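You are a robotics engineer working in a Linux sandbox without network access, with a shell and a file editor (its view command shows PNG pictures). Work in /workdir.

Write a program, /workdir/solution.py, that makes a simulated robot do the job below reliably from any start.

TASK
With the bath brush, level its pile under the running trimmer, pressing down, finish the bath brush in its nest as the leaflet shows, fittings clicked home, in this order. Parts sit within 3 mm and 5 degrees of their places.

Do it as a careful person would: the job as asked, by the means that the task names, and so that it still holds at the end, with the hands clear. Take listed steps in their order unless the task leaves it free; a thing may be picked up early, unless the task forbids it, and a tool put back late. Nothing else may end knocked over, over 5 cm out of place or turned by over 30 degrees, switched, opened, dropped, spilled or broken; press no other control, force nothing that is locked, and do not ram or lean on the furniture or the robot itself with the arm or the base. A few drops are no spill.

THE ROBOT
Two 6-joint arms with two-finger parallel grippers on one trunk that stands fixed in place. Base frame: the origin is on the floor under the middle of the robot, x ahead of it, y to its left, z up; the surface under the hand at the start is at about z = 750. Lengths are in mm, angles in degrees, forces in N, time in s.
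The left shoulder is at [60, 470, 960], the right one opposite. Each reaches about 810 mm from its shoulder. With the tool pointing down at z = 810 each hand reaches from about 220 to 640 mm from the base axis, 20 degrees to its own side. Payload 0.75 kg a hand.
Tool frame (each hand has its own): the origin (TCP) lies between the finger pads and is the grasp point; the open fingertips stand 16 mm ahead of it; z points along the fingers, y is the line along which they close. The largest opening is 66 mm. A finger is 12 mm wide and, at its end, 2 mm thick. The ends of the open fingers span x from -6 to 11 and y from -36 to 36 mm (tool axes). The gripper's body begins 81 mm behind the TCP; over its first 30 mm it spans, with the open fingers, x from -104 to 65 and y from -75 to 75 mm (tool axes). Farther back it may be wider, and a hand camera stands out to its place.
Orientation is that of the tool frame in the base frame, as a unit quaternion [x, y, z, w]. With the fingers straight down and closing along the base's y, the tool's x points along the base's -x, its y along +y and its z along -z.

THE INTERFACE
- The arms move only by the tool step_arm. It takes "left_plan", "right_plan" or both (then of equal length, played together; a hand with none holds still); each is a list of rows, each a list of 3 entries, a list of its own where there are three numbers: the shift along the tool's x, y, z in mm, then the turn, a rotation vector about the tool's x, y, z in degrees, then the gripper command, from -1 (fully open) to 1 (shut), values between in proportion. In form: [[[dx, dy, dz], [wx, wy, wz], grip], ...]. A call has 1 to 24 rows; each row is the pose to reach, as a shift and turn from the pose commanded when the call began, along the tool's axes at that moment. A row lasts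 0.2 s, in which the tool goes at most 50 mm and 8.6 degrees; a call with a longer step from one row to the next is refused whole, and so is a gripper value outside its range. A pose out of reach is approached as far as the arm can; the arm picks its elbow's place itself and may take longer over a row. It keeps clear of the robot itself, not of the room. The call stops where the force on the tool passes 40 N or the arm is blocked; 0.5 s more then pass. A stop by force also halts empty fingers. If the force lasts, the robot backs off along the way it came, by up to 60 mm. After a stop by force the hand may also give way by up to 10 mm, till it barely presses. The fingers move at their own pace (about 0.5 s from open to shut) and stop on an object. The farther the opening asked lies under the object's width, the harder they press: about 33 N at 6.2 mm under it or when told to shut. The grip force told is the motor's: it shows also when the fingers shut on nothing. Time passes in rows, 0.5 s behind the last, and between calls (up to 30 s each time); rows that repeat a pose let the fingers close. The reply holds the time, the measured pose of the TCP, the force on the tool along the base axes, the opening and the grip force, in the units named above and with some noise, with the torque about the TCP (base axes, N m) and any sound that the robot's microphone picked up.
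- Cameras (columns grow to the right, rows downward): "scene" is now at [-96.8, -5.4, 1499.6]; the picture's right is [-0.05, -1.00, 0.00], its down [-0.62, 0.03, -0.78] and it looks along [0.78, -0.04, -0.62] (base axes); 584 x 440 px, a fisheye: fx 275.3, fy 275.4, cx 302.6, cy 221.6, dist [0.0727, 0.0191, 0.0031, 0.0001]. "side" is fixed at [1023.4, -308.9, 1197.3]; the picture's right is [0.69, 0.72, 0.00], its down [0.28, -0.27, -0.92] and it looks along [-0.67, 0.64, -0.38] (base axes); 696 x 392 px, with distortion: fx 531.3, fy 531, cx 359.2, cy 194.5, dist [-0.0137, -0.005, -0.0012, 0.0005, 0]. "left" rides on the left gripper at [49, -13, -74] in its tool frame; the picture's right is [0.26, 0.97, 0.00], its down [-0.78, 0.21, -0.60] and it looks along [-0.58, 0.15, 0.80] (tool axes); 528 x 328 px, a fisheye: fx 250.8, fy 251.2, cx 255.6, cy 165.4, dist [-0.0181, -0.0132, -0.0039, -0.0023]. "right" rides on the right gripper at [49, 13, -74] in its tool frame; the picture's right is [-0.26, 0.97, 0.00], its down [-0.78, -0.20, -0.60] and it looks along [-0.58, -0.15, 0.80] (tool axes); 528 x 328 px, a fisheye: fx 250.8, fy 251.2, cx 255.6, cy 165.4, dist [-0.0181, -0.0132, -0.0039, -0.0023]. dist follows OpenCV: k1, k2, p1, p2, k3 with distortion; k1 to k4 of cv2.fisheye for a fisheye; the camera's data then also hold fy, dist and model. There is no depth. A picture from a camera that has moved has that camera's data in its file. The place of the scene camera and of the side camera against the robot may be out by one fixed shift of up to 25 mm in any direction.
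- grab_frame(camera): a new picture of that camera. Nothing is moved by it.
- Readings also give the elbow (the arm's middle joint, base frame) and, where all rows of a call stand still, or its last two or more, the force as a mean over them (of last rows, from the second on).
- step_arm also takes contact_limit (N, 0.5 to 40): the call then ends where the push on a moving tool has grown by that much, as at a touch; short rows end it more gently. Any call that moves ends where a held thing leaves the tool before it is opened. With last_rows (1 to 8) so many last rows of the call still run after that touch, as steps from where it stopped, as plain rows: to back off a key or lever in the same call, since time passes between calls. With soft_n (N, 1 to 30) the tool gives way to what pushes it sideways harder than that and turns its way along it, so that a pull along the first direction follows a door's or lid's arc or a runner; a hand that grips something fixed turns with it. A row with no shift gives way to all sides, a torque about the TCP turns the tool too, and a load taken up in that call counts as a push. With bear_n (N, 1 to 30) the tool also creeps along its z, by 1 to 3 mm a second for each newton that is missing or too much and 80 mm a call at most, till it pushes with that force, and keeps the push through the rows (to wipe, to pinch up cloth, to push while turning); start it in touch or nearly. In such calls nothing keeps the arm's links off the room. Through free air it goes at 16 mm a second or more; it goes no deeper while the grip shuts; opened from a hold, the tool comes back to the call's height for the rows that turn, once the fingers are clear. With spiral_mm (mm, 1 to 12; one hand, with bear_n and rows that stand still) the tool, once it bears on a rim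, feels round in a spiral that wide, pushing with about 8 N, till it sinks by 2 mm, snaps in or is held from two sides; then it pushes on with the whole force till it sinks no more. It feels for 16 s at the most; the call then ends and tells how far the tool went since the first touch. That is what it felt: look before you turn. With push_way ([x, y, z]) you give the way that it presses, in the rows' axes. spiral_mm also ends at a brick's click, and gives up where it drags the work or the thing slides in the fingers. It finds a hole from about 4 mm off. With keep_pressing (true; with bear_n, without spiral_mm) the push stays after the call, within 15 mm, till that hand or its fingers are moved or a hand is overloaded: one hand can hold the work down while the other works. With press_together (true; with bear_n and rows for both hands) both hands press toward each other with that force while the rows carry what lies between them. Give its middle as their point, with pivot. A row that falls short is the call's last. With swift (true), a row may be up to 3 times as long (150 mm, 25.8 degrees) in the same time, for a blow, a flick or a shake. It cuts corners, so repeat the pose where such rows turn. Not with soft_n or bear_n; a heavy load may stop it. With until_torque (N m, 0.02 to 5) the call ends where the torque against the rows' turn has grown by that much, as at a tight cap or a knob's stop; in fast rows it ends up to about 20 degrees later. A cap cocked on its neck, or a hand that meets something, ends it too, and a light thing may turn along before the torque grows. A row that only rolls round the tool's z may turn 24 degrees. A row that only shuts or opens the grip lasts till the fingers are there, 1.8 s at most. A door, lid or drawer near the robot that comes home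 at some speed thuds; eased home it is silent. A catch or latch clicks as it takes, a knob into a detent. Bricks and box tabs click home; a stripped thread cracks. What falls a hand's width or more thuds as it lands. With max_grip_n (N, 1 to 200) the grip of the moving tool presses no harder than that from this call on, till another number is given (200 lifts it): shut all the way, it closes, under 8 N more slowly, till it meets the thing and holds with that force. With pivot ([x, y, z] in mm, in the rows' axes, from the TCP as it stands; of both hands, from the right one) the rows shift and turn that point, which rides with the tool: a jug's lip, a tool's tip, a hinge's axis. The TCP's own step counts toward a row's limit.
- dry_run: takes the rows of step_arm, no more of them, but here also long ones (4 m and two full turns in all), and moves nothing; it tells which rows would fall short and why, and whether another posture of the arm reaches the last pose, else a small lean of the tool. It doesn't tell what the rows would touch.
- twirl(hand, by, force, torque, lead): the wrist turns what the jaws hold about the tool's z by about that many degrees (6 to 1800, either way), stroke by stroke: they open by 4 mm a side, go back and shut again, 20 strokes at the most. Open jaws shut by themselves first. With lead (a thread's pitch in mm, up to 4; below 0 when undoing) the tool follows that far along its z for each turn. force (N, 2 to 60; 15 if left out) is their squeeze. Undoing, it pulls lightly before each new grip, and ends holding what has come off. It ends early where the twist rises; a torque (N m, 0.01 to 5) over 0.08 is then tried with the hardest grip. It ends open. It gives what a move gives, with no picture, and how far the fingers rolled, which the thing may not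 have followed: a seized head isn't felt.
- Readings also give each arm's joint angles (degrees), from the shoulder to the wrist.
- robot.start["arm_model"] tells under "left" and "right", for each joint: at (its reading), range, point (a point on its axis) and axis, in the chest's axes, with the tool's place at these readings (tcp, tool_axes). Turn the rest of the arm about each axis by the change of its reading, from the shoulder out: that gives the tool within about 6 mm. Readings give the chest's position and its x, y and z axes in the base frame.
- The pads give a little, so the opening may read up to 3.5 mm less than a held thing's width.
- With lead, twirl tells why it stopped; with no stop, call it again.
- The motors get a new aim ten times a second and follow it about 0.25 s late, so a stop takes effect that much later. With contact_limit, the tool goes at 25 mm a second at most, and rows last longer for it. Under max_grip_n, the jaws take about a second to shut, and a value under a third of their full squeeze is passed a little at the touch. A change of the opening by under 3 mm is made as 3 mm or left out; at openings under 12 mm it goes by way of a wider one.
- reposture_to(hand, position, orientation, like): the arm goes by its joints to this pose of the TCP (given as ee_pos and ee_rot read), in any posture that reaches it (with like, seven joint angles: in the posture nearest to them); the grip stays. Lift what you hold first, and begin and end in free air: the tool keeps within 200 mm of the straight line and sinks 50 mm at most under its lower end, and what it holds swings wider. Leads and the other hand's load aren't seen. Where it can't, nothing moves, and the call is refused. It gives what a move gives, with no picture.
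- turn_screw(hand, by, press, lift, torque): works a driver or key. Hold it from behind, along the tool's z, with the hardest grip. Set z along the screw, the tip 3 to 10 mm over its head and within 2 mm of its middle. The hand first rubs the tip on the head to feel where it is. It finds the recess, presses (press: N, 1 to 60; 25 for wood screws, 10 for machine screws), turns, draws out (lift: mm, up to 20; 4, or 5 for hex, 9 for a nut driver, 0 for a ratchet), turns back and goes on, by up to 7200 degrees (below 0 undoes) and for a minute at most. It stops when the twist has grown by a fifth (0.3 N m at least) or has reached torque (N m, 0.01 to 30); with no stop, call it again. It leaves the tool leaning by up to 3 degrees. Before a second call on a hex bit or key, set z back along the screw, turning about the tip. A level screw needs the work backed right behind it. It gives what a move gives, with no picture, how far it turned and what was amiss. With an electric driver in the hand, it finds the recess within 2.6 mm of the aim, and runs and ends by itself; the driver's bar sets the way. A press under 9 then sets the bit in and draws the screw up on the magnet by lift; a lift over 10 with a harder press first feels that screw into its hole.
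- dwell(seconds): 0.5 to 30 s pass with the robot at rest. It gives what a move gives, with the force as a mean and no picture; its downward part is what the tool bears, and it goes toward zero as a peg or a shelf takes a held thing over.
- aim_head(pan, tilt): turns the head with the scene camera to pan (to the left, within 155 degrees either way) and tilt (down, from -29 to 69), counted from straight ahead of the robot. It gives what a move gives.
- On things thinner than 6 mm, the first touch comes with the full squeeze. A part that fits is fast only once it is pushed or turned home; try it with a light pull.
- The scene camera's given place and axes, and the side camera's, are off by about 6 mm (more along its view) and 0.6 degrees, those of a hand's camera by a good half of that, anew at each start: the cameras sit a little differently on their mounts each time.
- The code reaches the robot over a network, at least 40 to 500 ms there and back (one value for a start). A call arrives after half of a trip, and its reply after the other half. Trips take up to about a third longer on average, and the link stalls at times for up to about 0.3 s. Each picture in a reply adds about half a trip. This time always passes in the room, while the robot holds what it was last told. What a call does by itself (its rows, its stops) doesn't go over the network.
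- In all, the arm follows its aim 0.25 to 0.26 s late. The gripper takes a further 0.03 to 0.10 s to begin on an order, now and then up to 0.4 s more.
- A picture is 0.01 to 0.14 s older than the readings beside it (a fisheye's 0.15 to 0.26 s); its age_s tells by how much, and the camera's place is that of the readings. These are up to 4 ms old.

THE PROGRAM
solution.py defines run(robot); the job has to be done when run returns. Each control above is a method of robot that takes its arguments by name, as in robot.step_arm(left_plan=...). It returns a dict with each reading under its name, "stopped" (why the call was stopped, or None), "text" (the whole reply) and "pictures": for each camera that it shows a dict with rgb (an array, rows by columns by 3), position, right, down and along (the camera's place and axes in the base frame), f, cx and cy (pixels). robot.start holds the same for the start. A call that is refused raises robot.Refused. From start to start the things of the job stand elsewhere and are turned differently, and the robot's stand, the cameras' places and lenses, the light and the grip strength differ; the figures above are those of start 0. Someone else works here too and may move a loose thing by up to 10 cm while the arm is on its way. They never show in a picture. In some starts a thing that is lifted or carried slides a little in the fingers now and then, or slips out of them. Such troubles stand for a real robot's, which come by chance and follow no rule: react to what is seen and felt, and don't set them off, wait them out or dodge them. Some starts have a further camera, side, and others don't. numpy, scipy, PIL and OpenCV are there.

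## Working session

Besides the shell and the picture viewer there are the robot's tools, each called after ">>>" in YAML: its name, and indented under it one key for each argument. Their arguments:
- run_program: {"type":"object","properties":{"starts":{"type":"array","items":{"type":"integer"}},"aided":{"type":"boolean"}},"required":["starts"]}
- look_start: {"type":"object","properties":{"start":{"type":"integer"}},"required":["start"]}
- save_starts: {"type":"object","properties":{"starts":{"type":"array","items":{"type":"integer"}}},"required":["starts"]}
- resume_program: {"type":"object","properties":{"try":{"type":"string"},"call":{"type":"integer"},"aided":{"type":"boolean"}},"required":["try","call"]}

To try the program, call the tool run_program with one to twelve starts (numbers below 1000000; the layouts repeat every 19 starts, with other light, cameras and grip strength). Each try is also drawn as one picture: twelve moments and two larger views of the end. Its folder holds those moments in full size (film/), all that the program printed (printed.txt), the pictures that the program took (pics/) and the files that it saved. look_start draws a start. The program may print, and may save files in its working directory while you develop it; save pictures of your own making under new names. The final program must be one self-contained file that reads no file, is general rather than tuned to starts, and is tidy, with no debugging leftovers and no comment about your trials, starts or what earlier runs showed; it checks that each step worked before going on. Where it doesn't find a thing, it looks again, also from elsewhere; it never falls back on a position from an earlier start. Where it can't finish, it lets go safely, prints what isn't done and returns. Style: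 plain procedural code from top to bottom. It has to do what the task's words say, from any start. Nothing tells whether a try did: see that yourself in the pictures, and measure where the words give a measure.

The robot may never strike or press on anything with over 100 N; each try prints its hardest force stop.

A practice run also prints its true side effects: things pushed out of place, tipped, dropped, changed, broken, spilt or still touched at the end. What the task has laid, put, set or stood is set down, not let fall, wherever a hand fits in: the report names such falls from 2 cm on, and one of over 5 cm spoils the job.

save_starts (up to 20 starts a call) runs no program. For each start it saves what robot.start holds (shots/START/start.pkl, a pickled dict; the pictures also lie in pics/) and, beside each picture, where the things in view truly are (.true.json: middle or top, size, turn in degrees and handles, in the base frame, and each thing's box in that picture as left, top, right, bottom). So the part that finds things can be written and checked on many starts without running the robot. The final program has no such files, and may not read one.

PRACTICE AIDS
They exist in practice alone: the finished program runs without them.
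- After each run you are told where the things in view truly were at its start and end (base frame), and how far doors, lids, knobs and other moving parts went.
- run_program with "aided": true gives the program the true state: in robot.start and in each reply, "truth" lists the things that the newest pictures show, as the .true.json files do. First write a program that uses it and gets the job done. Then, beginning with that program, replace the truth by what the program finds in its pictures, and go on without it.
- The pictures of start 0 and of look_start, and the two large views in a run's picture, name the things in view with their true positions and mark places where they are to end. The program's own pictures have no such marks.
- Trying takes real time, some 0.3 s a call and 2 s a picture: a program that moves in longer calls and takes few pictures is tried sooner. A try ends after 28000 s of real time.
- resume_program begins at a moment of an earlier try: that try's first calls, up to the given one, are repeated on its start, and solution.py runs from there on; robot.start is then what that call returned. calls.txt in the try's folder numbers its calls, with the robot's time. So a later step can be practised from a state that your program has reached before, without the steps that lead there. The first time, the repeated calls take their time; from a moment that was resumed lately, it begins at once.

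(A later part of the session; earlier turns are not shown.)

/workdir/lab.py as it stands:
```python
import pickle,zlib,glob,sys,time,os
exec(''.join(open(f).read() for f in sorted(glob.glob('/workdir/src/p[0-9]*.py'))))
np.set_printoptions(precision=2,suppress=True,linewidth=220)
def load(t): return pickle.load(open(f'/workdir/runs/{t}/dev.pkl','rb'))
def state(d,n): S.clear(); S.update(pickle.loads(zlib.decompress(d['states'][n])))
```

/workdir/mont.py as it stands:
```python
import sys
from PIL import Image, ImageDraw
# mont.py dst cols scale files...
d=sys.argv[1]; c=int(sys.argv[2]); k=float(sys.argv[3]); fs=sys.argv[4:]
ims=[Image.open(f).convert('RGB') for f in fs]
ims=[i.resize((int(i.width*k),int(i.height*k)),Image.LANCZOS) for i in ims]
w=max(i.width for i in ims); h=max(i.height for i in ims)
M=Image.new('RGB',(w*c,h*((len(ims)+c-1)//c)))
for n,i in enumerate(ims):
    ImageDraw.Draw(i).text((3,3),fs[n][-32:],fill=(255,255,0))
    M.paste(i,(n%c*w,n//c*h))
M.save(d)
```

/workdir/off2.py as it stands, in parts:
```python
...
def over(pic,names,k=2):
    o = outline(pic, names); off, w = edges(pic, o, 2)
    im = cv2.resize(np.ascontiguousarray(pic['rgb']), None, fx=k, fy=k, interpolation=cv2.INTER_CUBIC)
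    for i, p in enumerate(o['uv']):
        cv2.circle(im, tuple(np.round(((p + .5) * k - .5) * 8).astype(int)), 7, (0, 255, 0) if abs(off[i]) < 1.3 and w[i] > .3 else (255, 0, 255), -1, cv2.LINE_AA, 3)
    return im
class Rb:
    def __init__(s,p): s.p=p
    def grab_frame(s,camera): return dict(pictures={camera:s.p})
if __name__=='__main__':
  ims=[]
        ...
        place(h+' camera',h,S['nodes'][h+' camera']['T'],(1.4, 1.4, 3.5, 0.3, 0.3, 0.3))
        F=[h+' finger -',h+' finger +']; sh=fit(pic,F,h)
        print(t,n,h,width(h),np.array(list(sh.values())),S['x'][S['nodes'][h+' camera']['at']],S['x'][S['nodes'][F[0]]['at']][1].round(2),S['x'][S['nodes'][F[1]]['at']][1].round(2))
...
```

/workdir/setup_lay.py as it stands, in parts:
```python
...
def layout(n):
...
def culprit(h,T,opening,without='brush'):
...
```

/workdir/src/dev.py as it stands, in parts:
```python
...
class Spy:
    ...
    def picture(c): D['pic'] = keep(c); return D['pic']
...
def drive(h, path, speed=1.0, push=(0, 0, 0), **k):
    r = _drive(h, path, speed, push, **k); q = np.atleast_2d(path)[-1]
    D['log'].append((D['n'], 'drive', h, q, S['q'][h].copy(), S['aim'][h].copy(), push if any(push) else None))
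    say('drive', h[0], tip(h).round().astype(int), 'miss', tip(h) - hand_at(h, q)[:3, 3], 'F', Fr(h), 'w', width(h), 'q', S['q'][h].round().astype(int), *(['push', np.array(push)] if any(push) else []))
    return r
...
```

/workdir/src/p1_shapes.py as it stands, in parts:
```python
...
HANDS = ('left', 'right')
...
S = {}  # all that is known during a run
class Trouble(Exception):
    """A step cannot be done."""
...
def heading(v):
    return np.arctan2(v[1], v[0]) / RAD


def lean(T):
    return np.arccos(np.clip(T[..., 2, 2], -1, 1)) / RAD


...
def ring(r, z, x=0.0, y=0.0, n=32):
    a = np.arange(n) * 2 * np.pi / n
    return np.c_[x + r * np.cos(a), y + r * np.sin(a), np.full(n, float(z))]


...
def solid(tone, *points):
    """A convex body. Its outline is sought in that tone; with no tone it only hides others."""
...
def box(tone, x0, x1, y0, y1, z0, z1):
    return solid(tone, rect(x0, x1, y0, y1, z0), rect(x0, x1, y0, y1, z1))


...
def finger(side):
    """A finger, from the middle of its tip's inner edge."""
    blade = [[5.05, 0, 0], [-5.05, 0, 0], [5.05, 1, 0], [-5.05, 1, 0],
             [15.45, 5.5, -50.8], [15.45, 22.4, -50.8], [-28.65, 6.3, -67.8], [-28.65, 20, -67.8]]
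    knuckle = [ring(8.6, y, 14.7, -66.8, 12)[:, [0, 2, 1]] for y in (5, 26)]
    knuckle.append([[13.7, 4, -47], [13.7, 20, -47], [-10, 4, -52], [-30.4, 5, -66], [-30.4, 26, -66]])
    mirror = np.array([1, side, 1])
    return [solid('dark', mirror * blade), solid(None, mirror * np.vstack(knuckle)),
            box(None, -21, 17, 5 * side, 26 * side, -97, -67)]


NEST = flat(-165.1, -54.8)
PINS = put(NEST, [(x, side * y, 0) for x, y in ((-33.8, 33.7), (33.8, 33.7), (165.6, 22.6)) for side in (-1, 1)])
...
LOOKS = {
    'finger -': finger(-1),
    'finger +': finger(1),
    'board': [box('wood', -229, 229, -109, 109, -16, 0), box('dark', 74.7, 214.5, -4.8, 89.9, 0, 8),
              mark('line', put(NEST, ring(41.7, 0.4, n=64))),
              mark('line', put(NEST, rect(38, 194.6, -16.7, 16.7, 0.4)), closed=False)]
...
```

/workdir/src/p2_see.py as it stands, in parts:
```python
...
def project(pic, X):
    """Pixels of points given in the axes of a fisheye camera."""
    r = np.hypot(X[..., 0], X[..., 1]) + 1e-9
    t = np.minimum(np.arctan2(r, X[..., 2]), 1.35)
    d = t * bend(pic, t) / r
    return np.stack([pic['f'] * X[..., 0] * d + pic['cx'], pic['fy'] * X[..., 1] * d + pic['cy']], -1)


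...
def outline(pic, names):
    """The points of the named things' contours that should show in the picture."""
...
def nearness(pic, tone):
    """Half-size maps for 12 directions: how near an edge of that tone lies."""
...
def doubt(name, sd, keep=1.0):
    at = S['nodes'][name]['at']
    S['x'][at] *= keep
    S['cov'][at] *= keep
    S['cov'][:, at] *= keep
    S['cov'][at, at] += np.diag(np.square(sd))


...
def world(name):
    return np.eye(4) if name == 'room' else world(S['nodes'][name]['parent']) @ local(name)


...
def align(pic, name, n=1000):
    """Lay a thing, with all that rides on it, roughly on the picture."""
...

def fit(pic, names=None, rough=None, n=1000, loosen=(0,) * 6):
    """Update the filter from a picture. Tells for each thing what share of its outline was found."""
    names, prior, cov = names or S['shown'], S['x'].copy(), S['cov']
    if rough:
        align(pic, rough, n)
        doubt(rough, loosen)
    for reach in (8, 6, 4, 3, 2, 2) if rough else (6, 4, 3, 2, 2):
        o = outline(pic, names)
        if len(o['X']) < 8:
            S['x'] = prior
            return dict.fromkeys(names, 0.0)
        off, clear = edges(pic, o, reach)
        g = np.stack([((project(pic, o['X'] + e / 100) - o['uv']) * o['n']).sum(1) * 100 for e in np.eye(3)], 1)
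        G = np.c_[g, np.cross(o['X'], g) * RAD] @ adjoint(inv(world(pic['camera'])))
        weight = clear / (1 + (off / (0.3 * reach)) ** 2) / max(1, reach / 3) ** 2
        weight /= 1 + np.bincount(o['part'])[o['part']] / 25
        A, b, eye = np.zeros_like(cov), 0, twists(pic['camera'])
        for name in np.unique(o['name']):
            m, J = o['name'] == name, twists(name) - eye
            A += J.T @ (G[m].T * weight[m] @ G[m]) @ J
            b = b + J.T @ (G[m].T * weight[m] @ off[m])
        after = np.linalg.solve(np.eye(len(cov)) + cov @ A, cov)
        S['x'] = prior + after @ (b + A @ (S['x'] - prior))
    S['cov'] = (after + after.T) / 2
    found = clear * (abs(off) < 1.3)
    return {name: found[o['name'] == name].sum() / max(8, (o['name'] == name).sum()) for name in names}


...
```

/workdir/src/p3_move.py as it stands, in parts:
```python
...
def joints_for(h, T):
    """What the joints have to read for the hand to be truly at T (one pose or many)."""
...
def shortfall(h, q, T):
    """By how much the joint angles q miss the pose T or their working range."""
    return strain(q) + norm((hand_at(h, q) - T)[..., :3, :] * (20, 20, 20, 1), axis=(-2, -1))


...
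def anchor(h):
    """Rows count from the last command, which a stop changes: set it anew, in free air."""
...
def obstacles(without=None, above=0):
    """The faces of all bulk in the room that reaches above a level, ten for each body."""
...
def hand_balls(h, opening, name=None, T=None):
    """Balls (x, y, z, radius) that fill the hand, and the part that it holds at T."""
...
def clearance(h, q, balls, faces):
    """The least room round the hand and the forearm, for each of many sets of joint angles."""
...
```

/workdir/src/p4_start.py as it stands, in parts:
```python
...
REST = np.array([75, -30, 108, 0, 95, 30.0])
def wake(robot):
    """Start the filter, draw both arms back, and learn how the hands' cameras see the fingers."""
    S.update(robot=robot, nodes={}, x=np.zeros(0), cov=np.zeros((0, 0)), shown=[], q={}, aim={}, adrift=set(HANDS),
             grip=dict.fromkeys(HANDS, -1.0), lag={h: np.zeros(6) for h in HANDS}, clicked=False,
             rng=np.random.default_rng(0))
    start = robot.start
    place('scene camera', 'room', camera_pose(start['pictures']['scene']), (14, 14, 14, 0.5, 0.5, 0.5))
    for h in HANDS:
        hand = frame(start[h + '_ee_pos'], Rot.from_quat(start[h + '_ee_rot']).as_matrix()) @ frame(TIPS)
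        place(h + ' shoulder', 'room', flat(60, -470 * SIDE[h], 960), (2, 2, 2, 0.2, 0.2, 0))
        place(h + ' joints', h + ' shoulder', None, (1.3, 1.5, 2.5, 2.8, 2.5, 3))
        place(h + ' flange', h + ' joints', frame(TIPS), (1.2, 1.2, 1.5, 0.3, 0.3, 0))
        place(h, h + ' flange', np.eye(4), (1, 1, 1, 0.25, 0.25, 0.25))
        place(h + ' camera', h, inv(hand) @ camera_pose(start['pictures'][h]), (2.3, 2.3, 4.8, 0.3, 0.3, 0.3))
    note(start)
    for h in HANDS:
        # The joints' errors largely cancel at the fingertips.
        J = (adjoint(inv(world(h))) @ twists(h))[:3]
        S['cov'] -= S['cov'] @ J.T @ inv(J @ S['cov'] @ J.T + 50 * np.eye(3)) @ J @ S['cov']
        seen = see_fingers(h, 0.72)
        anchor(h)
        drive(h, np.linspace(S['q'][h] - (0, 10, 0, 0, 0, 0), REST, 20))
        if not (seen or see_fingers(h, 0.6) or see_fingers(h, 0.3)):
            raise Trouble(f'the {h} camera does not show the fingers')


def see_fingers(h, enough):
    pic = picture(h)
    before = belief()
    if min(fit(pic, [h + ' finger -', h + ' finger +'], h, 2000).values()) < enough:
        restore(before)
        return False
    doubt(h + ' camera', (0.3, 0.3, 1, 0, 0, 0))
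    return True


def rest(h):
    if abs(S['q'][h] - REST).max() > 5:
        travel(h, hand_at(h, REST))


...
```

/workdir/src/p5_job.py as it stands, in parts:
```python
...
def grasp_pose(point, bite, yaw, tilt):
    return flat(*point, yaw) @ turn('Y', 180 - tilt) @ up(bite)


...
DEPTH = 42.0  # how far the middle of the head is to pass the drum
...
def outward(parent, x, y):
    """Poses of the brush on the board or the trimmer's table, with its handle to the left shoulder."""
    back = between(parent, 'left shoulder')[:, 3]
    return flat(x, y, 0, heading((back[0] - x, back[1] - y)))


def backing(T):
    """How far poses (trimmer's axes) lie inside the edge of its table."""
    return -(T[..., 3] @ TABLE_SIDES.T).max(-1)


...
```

View /tmp/o1.png

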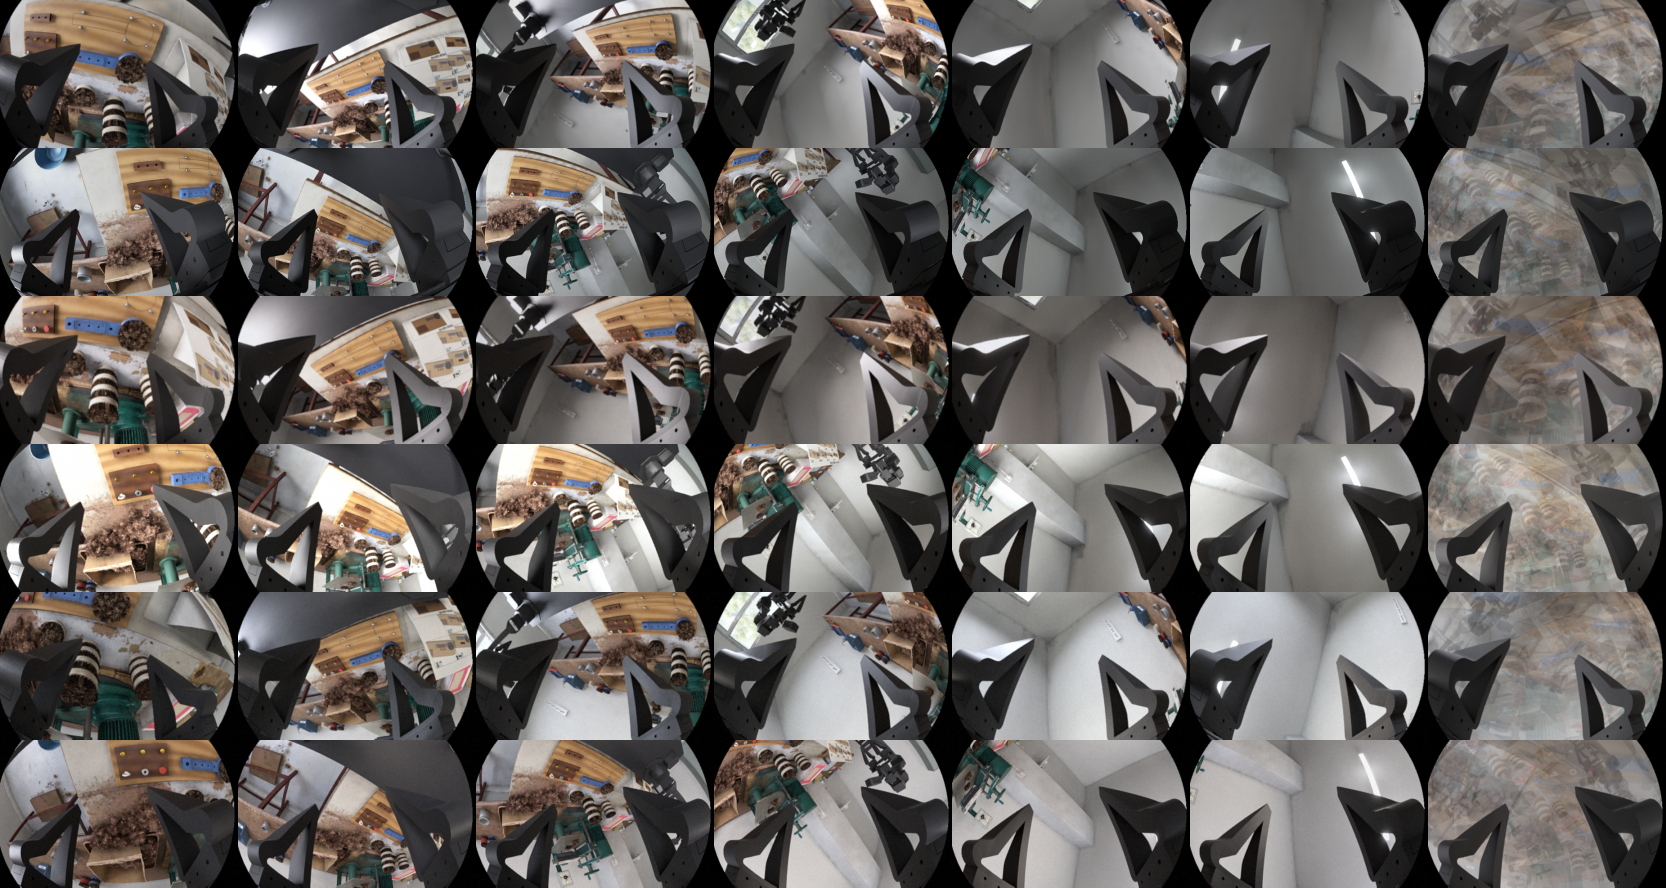

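```bash
cd /workdir && cat > /tmp/o.py <<'E'
exec(open('off2.py').read().split("if __name__")[0])
FULL={k:list(LOOKS[k]) for k in('finger -','finger +')}
def tips(on,z=-24):
    for k,s in(('finger -',-1),('finger +',1)):
        v=FULL[k][0]['v']; t=v[[0,2,1,3]]; b=v[4:]; m=t+(b-t)*(z/b[:,2:]); P=np.vstack([m,b]); c=np.repeat([m.mean(0),b.mean(0)],4,0)
        LOOKS[k]=FULL[k]+([solid(None,P+.4*np.sign(P-c))] if on else [])
for t in sorted(glob.glob('runs/017_*')):
    d=load(t[5:])
    for h in HANDS:
        N=[l[0] for l in d['log'] if l[1]=='grab_frame' and l[2]['camera']==h]; P=[]
        for n in N: state(d,N[0]-1); S['robot']=Rb(d['pics'][n]); P.append(picture(h))
        out=[]; F=[h+' finger -',h+' finger +']
        for on,tone,sub in((1,'dark',range(6)),(0,'dark',range(6)),(1,'any',range(6)),(1,'dark',(0,1)),(1,'dark',(0,2,4)),(1,'any',(0,2,4)),(1,'dark',(0,1,2)),(1,'any',(0,1,2)),(1,'dark',(0,)),(1,'any',(4,)),(1,'any',(5,))):
            state(d,N[0]-1); tips(on)
            pic=dict(P[0],dark=np.mean([nearness(P[i],tone) for i in sub],0))
            align(pic,h,2000)
            out.append(S['x'][S['nodes'][h+' camera']['at']][:3].copy())
        ref=np.median(out,0)
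        print(t[9:],h[0],ref,np.array([norm(o-ref) for o in out]).round(1))
E
python /tmp/o.py
```

```text
start10 l [ 1.49  0.08 -5.25] [0.2 0.3 0.3 1.  0.6 0.3 0.4 0.1 1.  0.3 0.3]
start10 r [ 5.4   1.13 -8.71] [0.6 0.1 1.  2.3 0.6 1.1 1.  1.1 4.1 0.9 0.3]
start100 l [1.95 3.16 1.93] [ 0.2  0.1  0.   0.3  0.1  0.1  1.2  0.1  0.2  1.  12. ]
start100 r [-1.46  0.91 -3.02] [0.1 0.2 0.1 0.4 0.  0.4 0.2 0.2 0.8 0.2 0.2]
start101 l [ 3.21 -0.36 -1.11] [0.1 0.2 0.1 0.1 0.4 0.1 0.8 0.1 1.6 0.5 0.6]
start101 r [ 2.52 -0.53  3.67] [ 0.5  0.4  0.3  0.8  0.5  0.1  0.3  0.1  0.4  0.1 10.6]
start102 l [ 0.88 -4.3  -0.77] [0.3 0.3 0.1 0.3 0.6 0.1 1.4 0.4 0.6 0.8 0.6]
start102 r [ 1.16  5.51 -4.98] [0.2 0.7 0.  0.1 0.3 0.3 0.4 0.4 0.5 0.2 0.3]
start103 l [-0.64  0.58 -7.12] [ 0.5  1.1  0.7  0.2  0.3  0.7  0.3  0.7  0.2  0.5 12.9]
start103 r [-0.05  4.11 -4.06] [0.1 0.1 0.2 0.3 2.  0.5 0.1 0.1 0.6 0.2 1. ]
start104 l [ 0.61 -1.74 -6.48] [0.2 0.2 0.2 1.6 0.4 0.2 0.4 0.4 1.2 0.1 0.6]
start104 r [ 2.32 -1.62 -3.82] [0.2 0.4 0.1 1.6 0.1 0.3 1.1 0.1 9.3 0.2 0.2]
start105 l [ 2.88 -0.07 -2.5 ] [0.2 0.4 0.2 0.6 0.4 0.3 2.1 0.4 0.1 0.6 0.7]
start105 r [ 1.29  0.24 -7.35] [0.3 0.2 0.5 2.1 0.3 0.6 1.1 0.7 2.  0.4 0.5]
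start106 l [-0.52  0.37 -3.95] [0.9 0.2 0.3 0.5 1.  0.4 1.4 0.1 0.6 0.2 0.3]
start106 r [-1.84 -0.52  0.95] [0.1 0.5 0.  0.1 0.5 0.6 0.5 0.5 0.3 0.6 1.3]
start107 l [-2.17 -0.47  1.65] [0.1 0.3 0.2 0.5 0.1 0.1 0.4 0.1 0.4 0.3 0.5]
start107 r [ 0.66  1.3  -1.88] [0.4 0.3 0.  0.5 0.1 0.4 0.3 1.2 0.5 0.3 0.5]
start108 l [ 2.75  1.64 -2.55] [ 0.2  1.   0.5  0.2  0.3  0.1 12.5  0.3  0.5  0.2 11.5]
start108 r [-1.83 -0.45 -2.88] [0.9 1.  0.4 0.2 0.3 0.2 0.3 0.3 0.7 1.  1.7]
start109 l [-0.21 -0.86  0.8 ] [0.7 0.6 0.2 0.9 0.8 0.  0.6 0.5 0.7 0.4 0.2]
start109 r [ 0.07 -1.84 -2.51] [0.2 0.2 0.2 0.5 0.2 0.1 0.6 0.2 1.  0.  0.1]
start4 l [3.07 2.93 1.59] [ 0.1 12.9  0.7  1.   0.3  0.4  0.9  0.6  0.8  0.3  1. ]
start4 r [-2.06  3.49  0.79] [0.7 0.5 0.6 0.9 0.  0.3 1.1 1.1 0.4 0.3 0.6]
```

```bash
cd /workdir && python - <<'E'
import re
p='src/p1_shapes.py'; s=open(p).read()
a=s.index("    blade = [["); b=s.index("NEST = flat")
s=s[:a]+'''    tip = [[5.05, 0, 0], [-5.05, 0, 0], [5.05, 1, 0], [-5.05, 1, 0],
           [9.96, 2.6, -24], [9.96, 11.1, -24], [-13.4, 2.23, -24], [-13.4, 7.73, -24]]
    blade = [[10.4, 2.2, -23.6], [10.4, 11.5, -23.6], [-13.8, 1.8, -23.6], [-13.8, 8.1, -23.6],
             [15.5, 5.5, -50.8], [15.5, 22.4, -50.8], [-28.7, 6.3, -67.8], [-28.7, 20, -67.8]]
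    knuckle = [ring(8.6, y, 14.7, -66.8, 12)[:, [0, 2, 1]] for y in (5, 26)]
    knuckle.append([[13.7, 4, -47], [13.7, 20, -47], [-10, 4, -52], [-30.4, 5, -66], [-30.4, 26, -66]])
    mirror = np.array([1, side, 1])
    return [solid('dark', mirror * tip), solid(None, mirror * blade), solid(None, mirror * np.vstack(knuckle)),
            box(None, -21, 17, 5 * side, 26 * side, -97, -67)]


'''+s[b:]
open(p,'w').write(s)
p='src/p4_start.py'; s=open(p).read()
a=s.index("        seen = see_fingers"); b=s.index("def rest(")
s=s[:a]+'''        anchor(h)
        see_fingers(h)
        drive(h, [REST])


def see_fingers(h):
    """The fingers' edges are those that stay while the wrist swings and the background changes."""
    pics = [picture(h)]
    for pitch in (65, 35, 5):
        drive(h, [S['q'][h] - (0, 10 * (len(pics) == 1), 0, 0, 0, 0), np.r_[REST[:4], pitch, REST[5]]])
        pics.append(picture(h))
    align(dict(pics[0], dark=np.mean([nearness(pic, 'dark') for pic in pics], 0)), h, 2000)
    if max(min(fit(pic, [h + ' finger -', h + ' finger +']).values()) for pic in pics) < 0.4:
        raise Trouble(f'the {h} camera does not show the fingers')
    doubt(h + ' camera', (0.2, 0.2, 0.5, 0, 0, 0))


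'''+s[b:]
open(p,'w').write(s)
E
cat > /tmp/o.py <<'E'
exec(open('off2.py').read().split("if __name__")[0])
LEAF=pickle.load(open('keep/leaf.pkl','rb'))
for t in sorted(glob.glob('runs/01[67]_*')):
    d=load(t[5:]); n=int(t.split('start')[1])%19
    if '016' in t: state(d,max(d['states'])); LEAF[n]=world('leaflet'); continue
    for h in HANDS:
        N=[l[0] for l in d['log'] if l[1]=='grab_frame' and l[2]['camera']==h]; P=[]
        for n in N: state(d,N[0]-1); S['robot']=Rb(d['pics'][n]); P.append(picture(h))
        pics=[P[i] for i in(0,2,3,4)]; state(d,N[0]-1); X=lambda: S['x'][S['nodes'][h+' camera']['at']].copy()
        align(dict(pics[0], dark=np.mean([nearness(pic, 'dark') for pic in pics], 0)), h, 2000); x0=X()
        sh=[min(fit(pic, [h + ' finger -', h + ' finger +']).values()) for pic in pics]
        print(t[9:],h[0],X(),norm((X()-x0)[:3]).round(1),np.array(sh))
pickle.dump(LEAF,open('keep/leaf.pkl','wb')); print(sorted(LEAF))
E
python /tmp/o.py
```

```text
start10 l [ 1.23 -0.07 -4.93 -0.06  0.05 -0.14] 0.3 [0.81 0.45 0.34 0.62]
start10 r [  5.93   1.7  -10.21   0.01   0.1    0.13] 1.7 [0.64 0.75 0.82 1.  ]
start100 l [ 1.93  3.68  1.35 -0.14  0.08  0.05] 0.6 [1.   0.51 0.81 0.65]
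start100 r [-1.24  1.04 -2.82  0.05 -0.15  0.12] 0.4 [0.87 0.72 0.76 1.  ]
start101 l [ 2.96 -0.39 -0.48  0.08  0.16 -0.06] 0.4 [0.91 0.49 0.73 0.58]
start101 r [ 2.81 -0.3   3.62  0.03  0.02 -0.09] 0.5 [0.76 0.81 0.87 1.  ]
start102 l [ 0.6  -4.41 -0.51  0.13  0.02 -0.09] 0.3 [0.94 0.43 0.97 0.61]
start102 r [ 1.24  5.67 -5.29 -0.23  0.09 -0.22] 1.2 [0.87 0.93 0.52 1.  ]
start103 l [-0.79  0.8  -7.58  0.   -0.04  0.11] 0.6 [0.97 0.29 0.38 0.6 ]
start103 r [ 0.35  4.67 -5.07 -0.16 -0.08  0.27] 0.8 [0.7  0.62 0.25 0.76]
start104 l [ 0.37 -1.51 -7.01  0.04  0.03 -0.08] 1.1 [0.73 0.45 1.   0.61]
start104 r [ 2.59 -1.44 -3.86  0.03  0.04  0.16] 0.4 [0.6  0.76 0.87 1.  ]
start105 l [-0.72 -3.56  8.97  0.11  0.02 -0.2 ] 0.5 [0.33 0.5  0.5  0.34]
start105 r [ 1.57  0.61 -8.23  0.15  0.05  0.32] 1.7 [0.71 0.64 0.93 1.  ]
start106 l [-0.95  0.61 -4.3   0.02  0.07 -0.36] 0.3 [0.94 0.37 0.71 0.6 ]
start106 r [-2.01 -0.54  1.13  0.   -0.   -0.17] 0.6 [0.82 0.93 0.82 1.  ]
start107 l [-2.33 -0.63  2.12 -0.12 -0.1   0.23] 0.2 [0.94 0.27 0.83 0.62]
start107 r [ 0.9   1.62 -2.45 -0.07 -0.02  0.16] 0.2 [0.83 0.78 0.71 1.  ]
start108 l [ 2.69  1.87 -3.31 -0.12  0.13 -0.02] 0.5 [0.74 0.21 0.55 0.61]
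start108 r [-1.67 -0.15 -2.63  0.08 -0.03  0.13] 0.2 [0.6  0.52 0.96 1.  ]
start109 l [-0.29 -0.95  1.06 -0.06  0.01  0.08] 0.3 [1.   0.3  0.42 0.56]
start109 r [ 0.16 -1.9  -2.63 -0.15  0.02  0.04] 0.6 [0.53 0.94 0.9  1.  ]
start4 l [-0.79 -1.29 13.69  0.08  0.2  -0.93] 0.6 [0.79 0.81 0.84 0.56]
start4 r [-2.02  3.8   0.6  -0.05 -0.11  0.19] 0.4 [0.78 0.62 1.   1.  ]
[0, 1, 2, 3, 4, 5, 6, 7, 8, 10, 11, 12, 13, 14, 15, 16, 17, 18]
```

```bash
cd /workdir && cat > /tmp/o.py <<'E'
exec(open('off2.py').read().split("if __name__")[0])
rows=[]
for t in ('017_start4','017_start105'):
    d=load(t); h='left'
    N=[l[0] for l in d['log'] if l[1]=='grab_frame' and l[2]['camera']==h]; P=[]
    for n in N: state(d,N[0]-1); S['robot']=Rb(d['pics'][n]); P.append(picture(h))
    pics=[P[i] for i in(0,2,3,4)]; state(d,N[0]-1)
    align(dict(pics[0], dark=np.mean([nearness(pic, 'dark') for pic in pics], 0)), h, 2000)
    rows.append(np.vstack([over(p,[h + ' finger -', h + ' finger +'],2)[130:380,170:870] for p in pics]))
Image.fromarray(np.hstack(rows)).save('/tmp/o1.png')
E
python /tmp/o.py
```

```text
(no output)
```

View /tmp/o1.png

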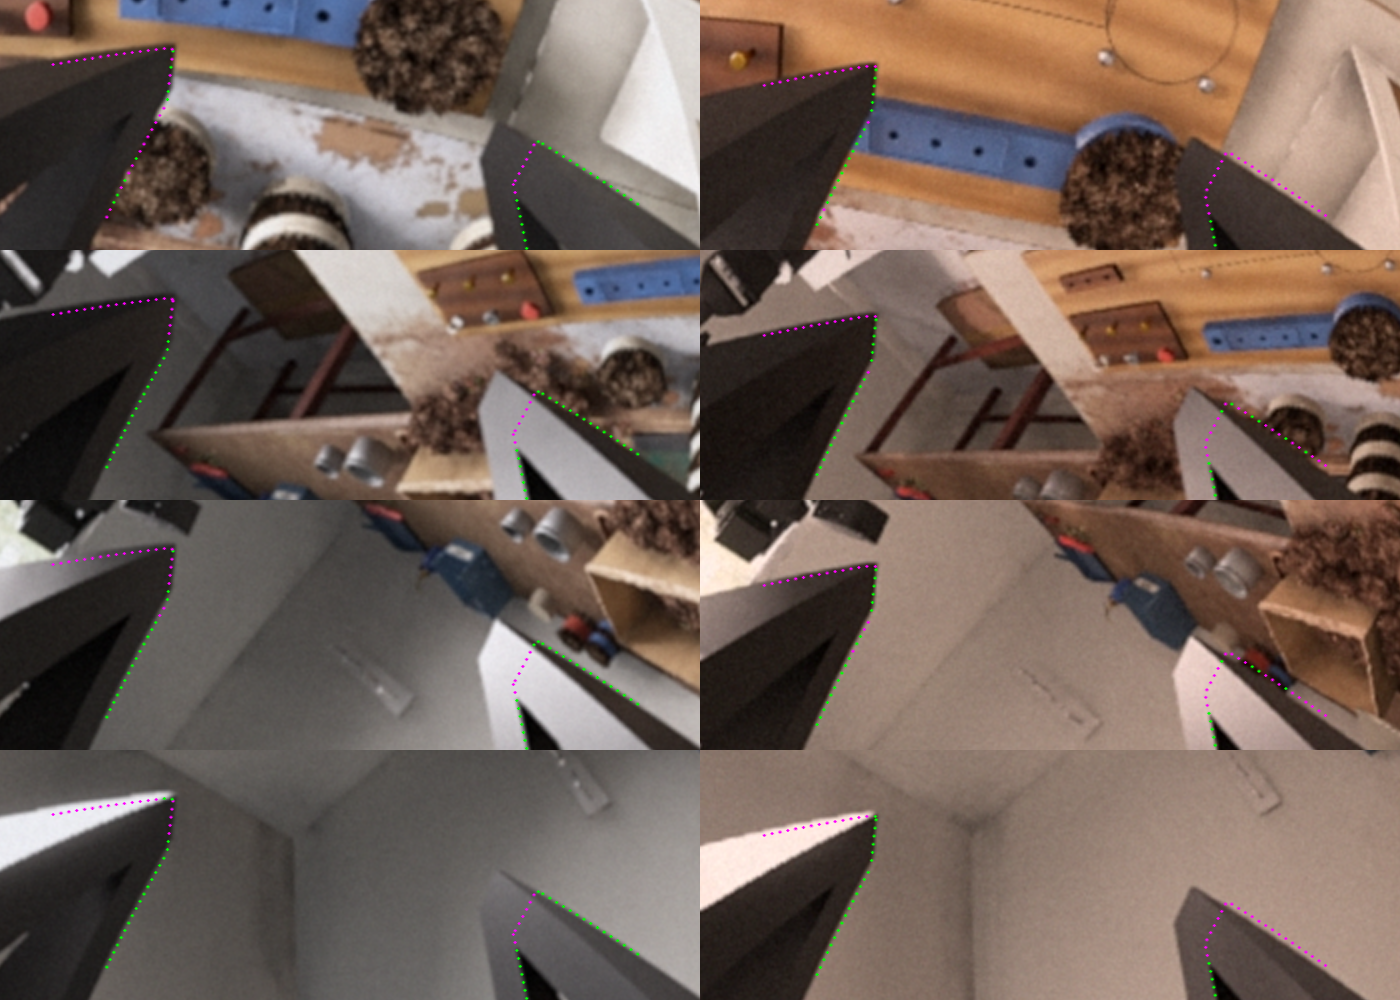

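```bash
cd /workdir && cat > /tmp/o.py <<'E'
exec(open('off2.py').read().split("if __name__")[0])
def fing(z):
    t=np.array([[5.05,0,0],[5.05,1,0],[-5.05,0,0],[-5.05,1,0]]); b=np.array([[15.45, 5.5, -50.8], [15.45, 22.4, -50.8], [-28.65, 6.3, -67.8], [-28.65, 20, -67.8]])
    m=t+(b-t)*(z/b[:,2:]); P=np.vstack([m,b]); c=np.repeat([m.mean(0)-(0,0,1),b.mean(0)],4,0)
    for k,s in(('finger -',-1),('finger +',1)): LOOKS[k][:2]=[solid('dark',np.vstack([t,m])*(1,s,1)),solid(None,(P+.4*np.sign(P-c))*(1,s,1))]
G=np.stack(np.meshgrid(np.arange(-8,8.1,.5),np.arange(-8,8.1,.5),np.arange(-16,16.1,.5)),-1).reshape(-1,3); pri=.003*((G/(2.3,2.3,4.8))**2).sum(1)
V=[(z,tn,sub) for z in(-24,-16,-11) for tn,sub in((('any',),(0,1,2,3,4)),(('any',),(0,2,3,4)),(('any','grey'),(0,2,3,4)),(('any','grey'),(0,1,2,3,4)),(('any','grey'),(0,1,2)),(('any','grey'),(0,1)))]
R=[]
for t in sorted(glob.glob('runs/017_*')):
    d=load(t[5:])
    for h in HANDS:
        N=[l[0] for l in d['log'] if l[1]=='grab_frame' and l[2]['camera']==h]; P=[]
        for n in N: state(d,N[0]-1); S['robot']=Rb(d['pics'][n]); P.append(picture(h))
        F=[h+' finger -',h+' finger +']; M=[]; zz=None
        for z,tn,sub in V:
            if z!=zz:
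                zz=z; fing(z); o=outline(P[0],F); way=np.round(heading(o['n'].T)/30).astype(int)%12
                uv=np.clip(project(P[0],np.float32(o['X'][None]-G[:,None]))/2+.5,0,(263,163)).astype(int)
            maps=np.mean([np.max([nearness(P[i],x) for x in tn],0) for i in sub],0)
            M.append(maps[way,uv[...,1],uv[...,0]].mean(1)-pri)
        ref=G[np.sum(M,0).argmax()]; far=norm(G-ref,axis=1)>6
        R.append([m[~far].max()-m[far].max() for m in M])
R=np.array(R)
for v,r in zip(V,R.T): print(v,np.sort(r)[:5])
E
python /tmp/o.py
```

```text
(-24, ('any',), (0, 1, 2, 3, 4)) [0.05 0.07 0.07 0.07 0.07]
(-24, ('any',), (0, 2, 3, 4)) [0.04 0.07 0.07 0.07 0.08]
(-24, ('any', 'grey'), (0, 2, 3, 4)) [0.05 0.08 0.08 0.09 0.09]
(-24, ('any', 'grey'), (0, 1, 2, 3, 4)) [0.06 0.08 0.09 0.09 0.09]
(-24, ('any', 'grey'), (0, 1, 2)) [0.06 0.08 0.08 0.08 0.08]
(-24, ('any', 'grey'), (0, 1)) [0.07 0.07 0.08 0.08 0.08]
(-16, ('any',), (0, 1, 2, 3, 4)) [0.06 0.08 0.08 0.09 0.09]
(-16, ('any',), (0, 2, 3, 4)) [0.06 0.08 0.08 0.08 0.09]
(-16, ('any', 'grey'), (0, 2, 3, 4)) [0.07 0.1  0.1  0.1  0.1 ]
(-16, ('any', 'grey'), (0, 1, 2, 3, 4)) [0.08 0.1  0.1  0.1  0.11]
(-16, ('any', 'grey'), (0, 1, 2)) [0.08 0.08 0.08 0.1  0.1 ]
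(-16, ('any', 'grey'), (0, 1)) [0.06 0.08 0.08 0.1  0.1 ]
(-11, ('any',), (0, 1, 2, 3, 4)) [0.08 0.1  0.1  0.11 0.12]
(-11, ('any',), (0, 2, 3, 4)) [0.07 0.09 0.09 0.11 0.12]
(-11, ('any', 'grey'), (0, 2, 3, 4)) [0.08 0.11 0.12 0.12 0.12]
(-11, ('any', 'grey'), (0, 1, 2, 3, 4)) [0.09 0.11 0.12 0.12 0.12]
(-11, ('any', 'grey'), (0, 1, 2)) [0.09 0.1  0.1  0.11 0.11]
(-11, ('any', 'grey'), (0, 1)) [0.06 0.1  0.1  0.11 0.11]
```

```bash
cd /workdir && python - <<'E'
import numpy as np
t=np.array([[5.05,0,0],[5.05,1,0],[-5.05,0,0],[-5.05,1,0]]); b=np.array([[15.45, 5.5, -50.8], [15.45, 22.4, -50.8], [-28.65, 6.3, -67.8], [-28.65, 20, -67.8]])
print((t+(b-t)*(-15/b[:,2:])).round(2))
p='src/p1_shapes.py'; s=open(p).read()
s=s.replace("[9.96, 2.6, -24], [9.96, 11.1, -24], [-13.4, 2.23, -24], [-13.4, 7.73, -24]]","[8.12, 1.62, -15], [8.12, 7.32, -15], [-10.27, 1.39, -15], [-10.27, 5.2, -15]]")
s=s.replace("[[10.4, 2.2, -23.6], [10.4, 11.5, -23.6], [-13.8, 1.8, -23.6], [-13.8, 8.1, -23.6],","[[8.5, 1.2, -14.6], [8.5, 7.7, -14.6], [-10.7, 1, -14.6], [-10.7, 5.6, -14.6],")
open(p,'w').write(s)
p='src/p4_start.py'; s=open(p).read()
a=s.index("        anchor(h)\n        see_fingers"); b=s.index("def rest(")
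s=s[:a]+'''        see_fingers(h)


def see_fingers(h):
    """The fingers' edges are those that stay while the arm draws back and the background changes."""
    anchor(h)
    pics, path = [picture(h)], [S['q'][h] - (0, 10, 0, 0, 0, 0)]
    for pitch in (65, 5, 35, REST[4]):
        drive(h, path + [np.r_[REST[:4], pitch, REST[5]]])
        pics, path = pics + [picture(h)], []
    lasting = np.mean([np.maximum(nearness(pic, 'any'), nearness(pic, 'grey')) for pic in pics], 0)
    align(dict(pics[0], dark=lasting), h, 3000)
    if max(min(fit(pic, [h + ' finger -', h + ' finger +'], reach=3).values()) for pic in pics) < 0.3:
        raise Trouble(f'the {h} camera does not show the fingers')
    doubt(h + ' camera', (0.3, 0.3, 0.6, 0, 0, 0))


'''+s[b:]
open(p,'w').write(s)
p='src/p2_see.py'; s=open(p).read()
s=s.replace("def fit(pic, names=None, rough=None, n=1000, loosen=(0,) * 6):","def fit(pic, names=None, rough=None, n=1000, loosen=(0,) * 6, reach=6):")
s=s.replace("""    for reach in (8, 6, 4, 3, 2, 2) if rough else (6, 4, 3, 2, 2):""","""    for reach in [r for r in (8, 6, 4, 3, 2, 2) if rough or r <= reach]:""")
open(p,'w').write(s)
E
cat > /tmp/o.py <<'E'
exec(open('off2.py').read().split("if __name__")[0])
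for t in sorted(glob.glob('runs/017_*')):
    d=load(t[5:])
    for h in HANDS:
        N=[l[0] for l in d['log'] if l[1]=='grab_frame' and l[2]['camera']==h]; P=[]
        for n in N: state(d,N[0]-1); S['robot']=Rb(d['pics'][n]); P.append(picture(h))
        pics=[P[i] for i in(0,2,4,3,1)]; state(d,N[0]-1); X=lambda: S['x'][S['nodes'][h+' camera']['at']].copy()
        align(dict(pics[0], dark=np.mean([np.maximum(nearness(pic, 'any'),nearness(pic,'grey')) for pic in pics], 0)), h, 3000); x0=X()
        sh=[min(fit(pic, [h + ' finger -', h + ' finger +'],reach=3).values()) for pic in pics]
        print(t[9:],h[0],X()[:3].round(1),norm((X()-x0)[:3]).round(1),round(max(sh),2),end=' | ')
    print()
E
python /tmp/o.py
```

```text
[[  8.12   1.62 -15.  ]
 [  8.12   7.32 -15.  ]
 [-10.27   1.39 -15.  ]
 [-10.27   5.2  -15.  ]]
start10 l [ 1.2 -0.1 -4.9] 0.8 0.8 | start10 r [  6.1   1.9 -10.3] 0.8 1.0 | 
start100 l [1.9 3.6 1.3] 0.2 1.0 | start100 r [-1.4  1.1 -2.8] 0.6 1.0 | 
start101 l [ 3.1 -0.4 -0.4] 0.3 0.85 | start101 r [ 2.7 -0.3  3.6] 0.3 1.0 | 
start102 l [ 0.6 -4.3 -0.5] 0.7 1.0 | start102 r [ 1.4  5.8 -5.3] 1.3 1.0 | 
start103 l [-0.8  0.7 -7.5] 1.0 1.0 | start103 r [ 0.3  4.7 -4.9] 1.4 0.85 | 
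start104 l [ 0.4 -1.4 -7. ] 0.2 0.98 | start104 r [ 2.7 -1.3 -3.8] 0.5 1.0 | 
start105 l [ 2.5 -0.1 -2.1] 0.4 0.85 | start105 r [ 1.6  0.7 -8.3] 0.7 1.0 | 
start106 l [-0.8  0.6 -4.3] 0.1 0.95 | start106 r [-2.  -0.5  1. ] 0.1 1.0 | 
start107 l [-2.3 -0.4  2. ] 0.3 1.0 | start107 r [ 0.9  1.8 -2.4] 0.6 1.0 | 
start108 l [ 2.9  2.1 -3.3] 0.4 0.91 | start108 r [-1.5 -0.3 -2.5] 0.4 1.0 | 
start109 l [-0.3 -0.8  1.1] 0.5 0.97 | start109 r [ 0.1 -1.6 -2.5] 0.4 1.0 | 
start4 l [3.  3.5 1.4] 0.4 0.9 | start4 r [-2.1  3.8  0.6] 0.3 1.0 | 
```

```bash
cd /workdir && cat > /tmp/o.py <<'E'
exec(open('setup_lay.py').read())
def plan_stroke():
    xs = np.linspace(-60, DEPTH, 6)
    ends = np.array([(a, b) for a in range(-36, 37, 4) for b in range(-24, 25, 4) if abs(a - b) <= 24])
    ys = np.linspace(*ends.T, len(xs)).T
    seats, faces, options = outward('trimmer', *np.broadcast_arrays(xs, ys)).reshape(-1, 4, 4), obstacles('brush'), []
    balls = hand_balls('left', 34); balls[:, 3] += np.clip(-0.15 * balls[:, 2] - 2, -2, 14)
    for along in (172, 178, 184, 189):
        for tilt in range(40, 81, 5):
            G = grasp_pose((along, 0, 10), 0, 180, tilt)
            T = world('trimmer') @ seats @ G; q = joints_for('left', T)
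            cost = 30 * shortfall('left', q, T) + np.maximum(-clearance('left', q, balls, faces), 0) ** 2
            cost += np.maximum(55 - q[:, 2], 0) ** 2 / 10 + np.maximum(10 - backing(seats @ G), 0) ** 2 / 20
            cost = cost.reshape(ys.shape).sum(1) + ends[:, 1] ** 2 / 20 + abs(ends[:,0]-ends[:,1])/3
            options.append((cost.min() + (along - 172) ** 2 / 2 + tilt, G, np.c_[xs, ys[cost.argmin()]]))
    return min(options, key=lambda option: option[0])
for n in (9,15,1,3,0,2,11,17,6,7,5):
    layout(n); t=time.time(); c,G,track=plan_stroke(); t=time.time()-t
    print(n,world('trimmer')[:2,3].round(),'cost',round(c),'along',G[0,3],'tilt',round(180-lean(G)),track[[0,-1],1],'back',[int(backing(outward('trimmer',*p)@G)) for p in track],round(t,1))
    for p in track[[0,3,-1]]:
        q,s,cu=culprit('left',world('trimmer')@outward('trimmer',*p)@G,34); print('      ',q[[2,4]],s,cu[:2])
E
python /tmp/o.py
```

```text
9 [835. 157.] cost 290 along 178.0 tilt 75 [-16.   8.] back [-3, 7, 18, 29, 40, 51] 0.6
       [104. -18.] 0.0 [(5, 'trimmer', 0, (2, -18, -3)), (24, 'trimmer', 6, (44, -13, -88))]
       [ 91. -13.] 0.0 [(5, 'trimmer', 0, (8, -32, -56)), (13, 'trimmer', 3, (-15, 30, -56))]
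       [80. -8.] 0.0 [(-4, 'trimmer', 3, (-17, 32, -70)), (4, 'trimmer', 0, (11, -32, -70))]
15 [835. 157.] cost 290 along 178.0 tilt 75 [-16.   8.] back [-3, 7, 18, 29, 40, 51] 0.4
       [104. -18.] 0.0 [(5, 'trimmer', 0, (2, -18, -3)), (24, 'trimmer', 6, (44, -13, -88))]
       [ 91. -13.] 0.0 [(5, 'trimmer', 0, (8, -32, -56)), (13, 'trimmer', 3, (-15, 30, -56))]
       [80. -8.] 0.0 [(-4, 'trimmer', 3, (-17, 32, -70)), (4, 'trimmer', 0, (11, -32, -70))]
1 [835. 107.] cost 348 along 184.0 tilt 80 [-4. 20.] back [-20, -9, 0, 11, 22, 33] 0.4
       [104. -26.] 0.0 [(14, 'trimmer', 0, (-2, -18, -3)), (16, 'trimmer', 6, (44, -13, -88))]
       [ 91. -20.] 0.0 [(3, 'trimmer', 0, (5, -24, -25)), (15, 'trimmer', 3, (-15, 30, -56))]
       [ 80. -16.] 0.0 [(0, 'trimmer', 0, (8, -32, -56)), (0, 'trimmer', 2, (-8, 23, -25))]
3 [885. 107.] cost 312 along 184.0 tilt 80 [-4. 20.] back [-19, -8, 2, 13, 24, 35] 0.6
       [ 91. -20.] 0.0 [(3, 'leaflet', 0, 'forearm'), (12, 'trimmer', 0, (-2, -18, -3))]
       [ 76. -14.] 0.0 [(3, 'trimmer', 0, (6, -28, -39)), (13, 'leaflet', 0, 'forearm')]
       [63. -8.] 0.0 [(0, 'trimmer', 0, (8, -32, -56)), (2, 'trimmer', 2, (-8, 23, -25))]
0 [935. 207.] cost 212 along 178.0 tilt 70 [-4. 20.] back [-3, 7, 18, 29, 40, 50] 0.4
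       [81. -2.] 0.0 [(6, 'trimmer', 0, (2, -18, -3)), (33, 'trimmer', 6, (44, -13, -88))]
       [62.  7.] 0.0 [(6, 'trimmer', 0, (2, 18, -3)), (21, 'trimmer', 3, (-15, 30, -56))]
       [43. 16.] 0.0 [(1, 'trimmer', 3, (-17, 32, -70)), (3, 'trimmer', 0, (44, -13, -88))]
2 [885.  57.] cost 435 along 178.0 tilt 80 [-16.   8.] back [-8, 2, 13, 23, 34, 44] 0.4
       [ 81. -16.] 0.0 [(5, 'trimmer', 0, (2, -18, -3)), (10, 'leaflet', 0, 'forearm')]
       [64. -8.] 0.0 [(3, 'trimmer', 0, (6, -28, -39)), (3, 'leaflet', 0, 'forearm')]
       [48. -0.] 0.0 [(-2, 'trimmer', 0, (11, -32, -70)), (-2, 'trimmer', 3, (-4, 58, -110))]
11 [935. 157.] cost 285 along 184.0 tilt 70 [-20.   4.] back [-2, 8, 19, 29, 40, 51] 0.4
       [76.  1.] 0.0 [(6, 'trimmer', 0, (2, -18, -3)), (33, 'trimmer', 6, (44, -13, -88))]
       [55. 10.] 0.0 [(6, 'trimmer', 0, (2, 18, -3)), (14, 'leaflet', 0, 'forearm')]
       [32. 21.] 0.0 [(1, 'trimmer', 3, (-17, 32, -70)), (6, 'trimmer', 0, (2, 18, -3))]
17 [885.   7.] cost 451 along 184.0 tilt 80 [ 0. 24.] back [-27, -17, -6, 4, 15, 20] 0.6
       [ 77. -14.] 0.0 [(12, 'leaflet', 0, 'forearm'), (16, 'trimmer', 6, (44, -13, -88))]
       [60. -6.] 0.0 [(4, 'trimmer', 0, (4, -20, -13)), (6, 'leaflet', 0, 'forearm')]
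       [43.  2.] 0.0 [(0, 'trimmer', 2, (-8, 23, -25)), (2, 'trimmer', 3, (-17, 32, -70))]
6 [935. 107.] cost 362 along 184.0 tilt 80 [ 0. 24.] back [-20, -9, 1, 12, 23, 34] 0.5
       [ 78. -14.] 0.0 [(9, 'leaflet', 0, 'forearm'), (13, 'trimmer', 0, (-2, -18, -3))]
       [58. -5.] 0.0 [(-1, 'leaflet', 0, 'forearm'), (3, 'trimmer', 0, (6, -28, -39))]
       [38.  4.] 0.0 [(0, 'trimmer', 0, (8, -32, -56)), (1, 'leaflet', 0, 'forearm')]
7 [935.  57.] cost 589 along 189.0 tilt 80 [ 0. 24.] back [-28, -17, -6, 4, 15, 25] 0.4
       [ 72. -12.] 0.0 [(16, 'trimmer', 6, (44, -13, -88)), (18, 'leaflet', 0, 'forearm')]
       [51. -2.] 0.0 [(2, 'leaflet', 0, 'forearm'), (4, 'trimmer', 0, (5, -24, -25))]
       [24. 11.] 0.0 [(-9, 'leaflet', 0, 'forearm'), (1, 'trimmer', 0, (8, -32, -56))]
5 [935.   7.] cost 1758 along 189.0 tilt 80 [ 0. 24.] back [-31, -20, -9, 1, 11, 21] 0.6
       [63. -7.] 0.0 [(12, 'leaflet', 0, 'forearm'), (16, 'trimmer', 6, (44, -13, -88))]
       [36.  5.] 0.0 [(-3, 'leaflet', 0, 'forearm'), (4, 'trimmer', 0, (4, -20, -13))]
       [19. 13.] 21.0 [(-9, 'leaflet', 0, 'forearm'), (2, 'trimmer', 0, (4, -20, -13))]
```

```bash
cd /workdir && for d in runs/00* runs/01[0-5]*; do echo $d $(ls $d/pics | grep -c png) $(tail -1 $d/calls.txt | cut -c1-40); done; ls v keep | tr '\n' ' '
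```

```text
runs/002_start1 4
runs/003_start0 16 28 24.4 s dwell
runs/004_start9 30 80 82.5 s grab_frame
runs/005_start9 14 20 25.0 s grab_frame
runs/006_start9 13 20 26.1 s grab_frame
runs/007_start9 12 42 52.5 s grab_frame
runs/008_start9 1 25 33.7 s grab_frame
runs/009_start9 9 64 144.0 s grab_frame
runs/010_start0 4 201 252.4 s step_arm
runs/011_start0 24 74 90.7 s dwell
runs/011_start15 24 81 106.9 s dwell
runs/012_start0 2 95 117.9 s grab_frame
runs/013_start0 4 113 137.2 s grab_frame
runs/014_start0 0 113 149.5 s step_arm
runs/015_start0 0 97 114.3 s step_arm
keep: b1.pkl b2.pkl b3.pkl dq0.pkl leaf.pkl p4.pkl sv.pkl  v: 1.png 2.png 3.png 4.png 5.png 6.png a.png b.png c.png c1.png c2.png c3.png c4.png c5.png tail: cannot open 'runs/002_start1/calls.txt' for reading: No such file or directory
ls: cannot access 'runs/014_start0/pics': No such file or directory
ls: cannot access 'runs/015_start0/pics': No such file or directory
```

```bash
cd /workdir && ls runs/009_start9/pics runs/009_start9/film runs/003_start0/pics | grep png | tr '\n' ' '; python mont.py /tmp/m.png 3 0.9 runs/009_start9/pics/*.png
```

```text
000_left.png 000_right.png 000_scene.png 000_side.png 004_left.png 007_left.png 009_left.png 011_left.png 013_left.png 016_left.png 021_left.png 023_left.png 025_left.png 027_left.png 029_side.png 030_scene.png 00_34s.png 01_41s.png 02_54s.png 03_60s.png 04_68s.png 05_83s.png 06_88s.png 07_99s.png 08_104s.png 09_115s.png 10_137s.png 11_144s.png 034_right.png 040_right.png 047_right.png 054_right.png 059_right.png 066_right.png 074_right.png 081_right.png 087_right.png 
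```

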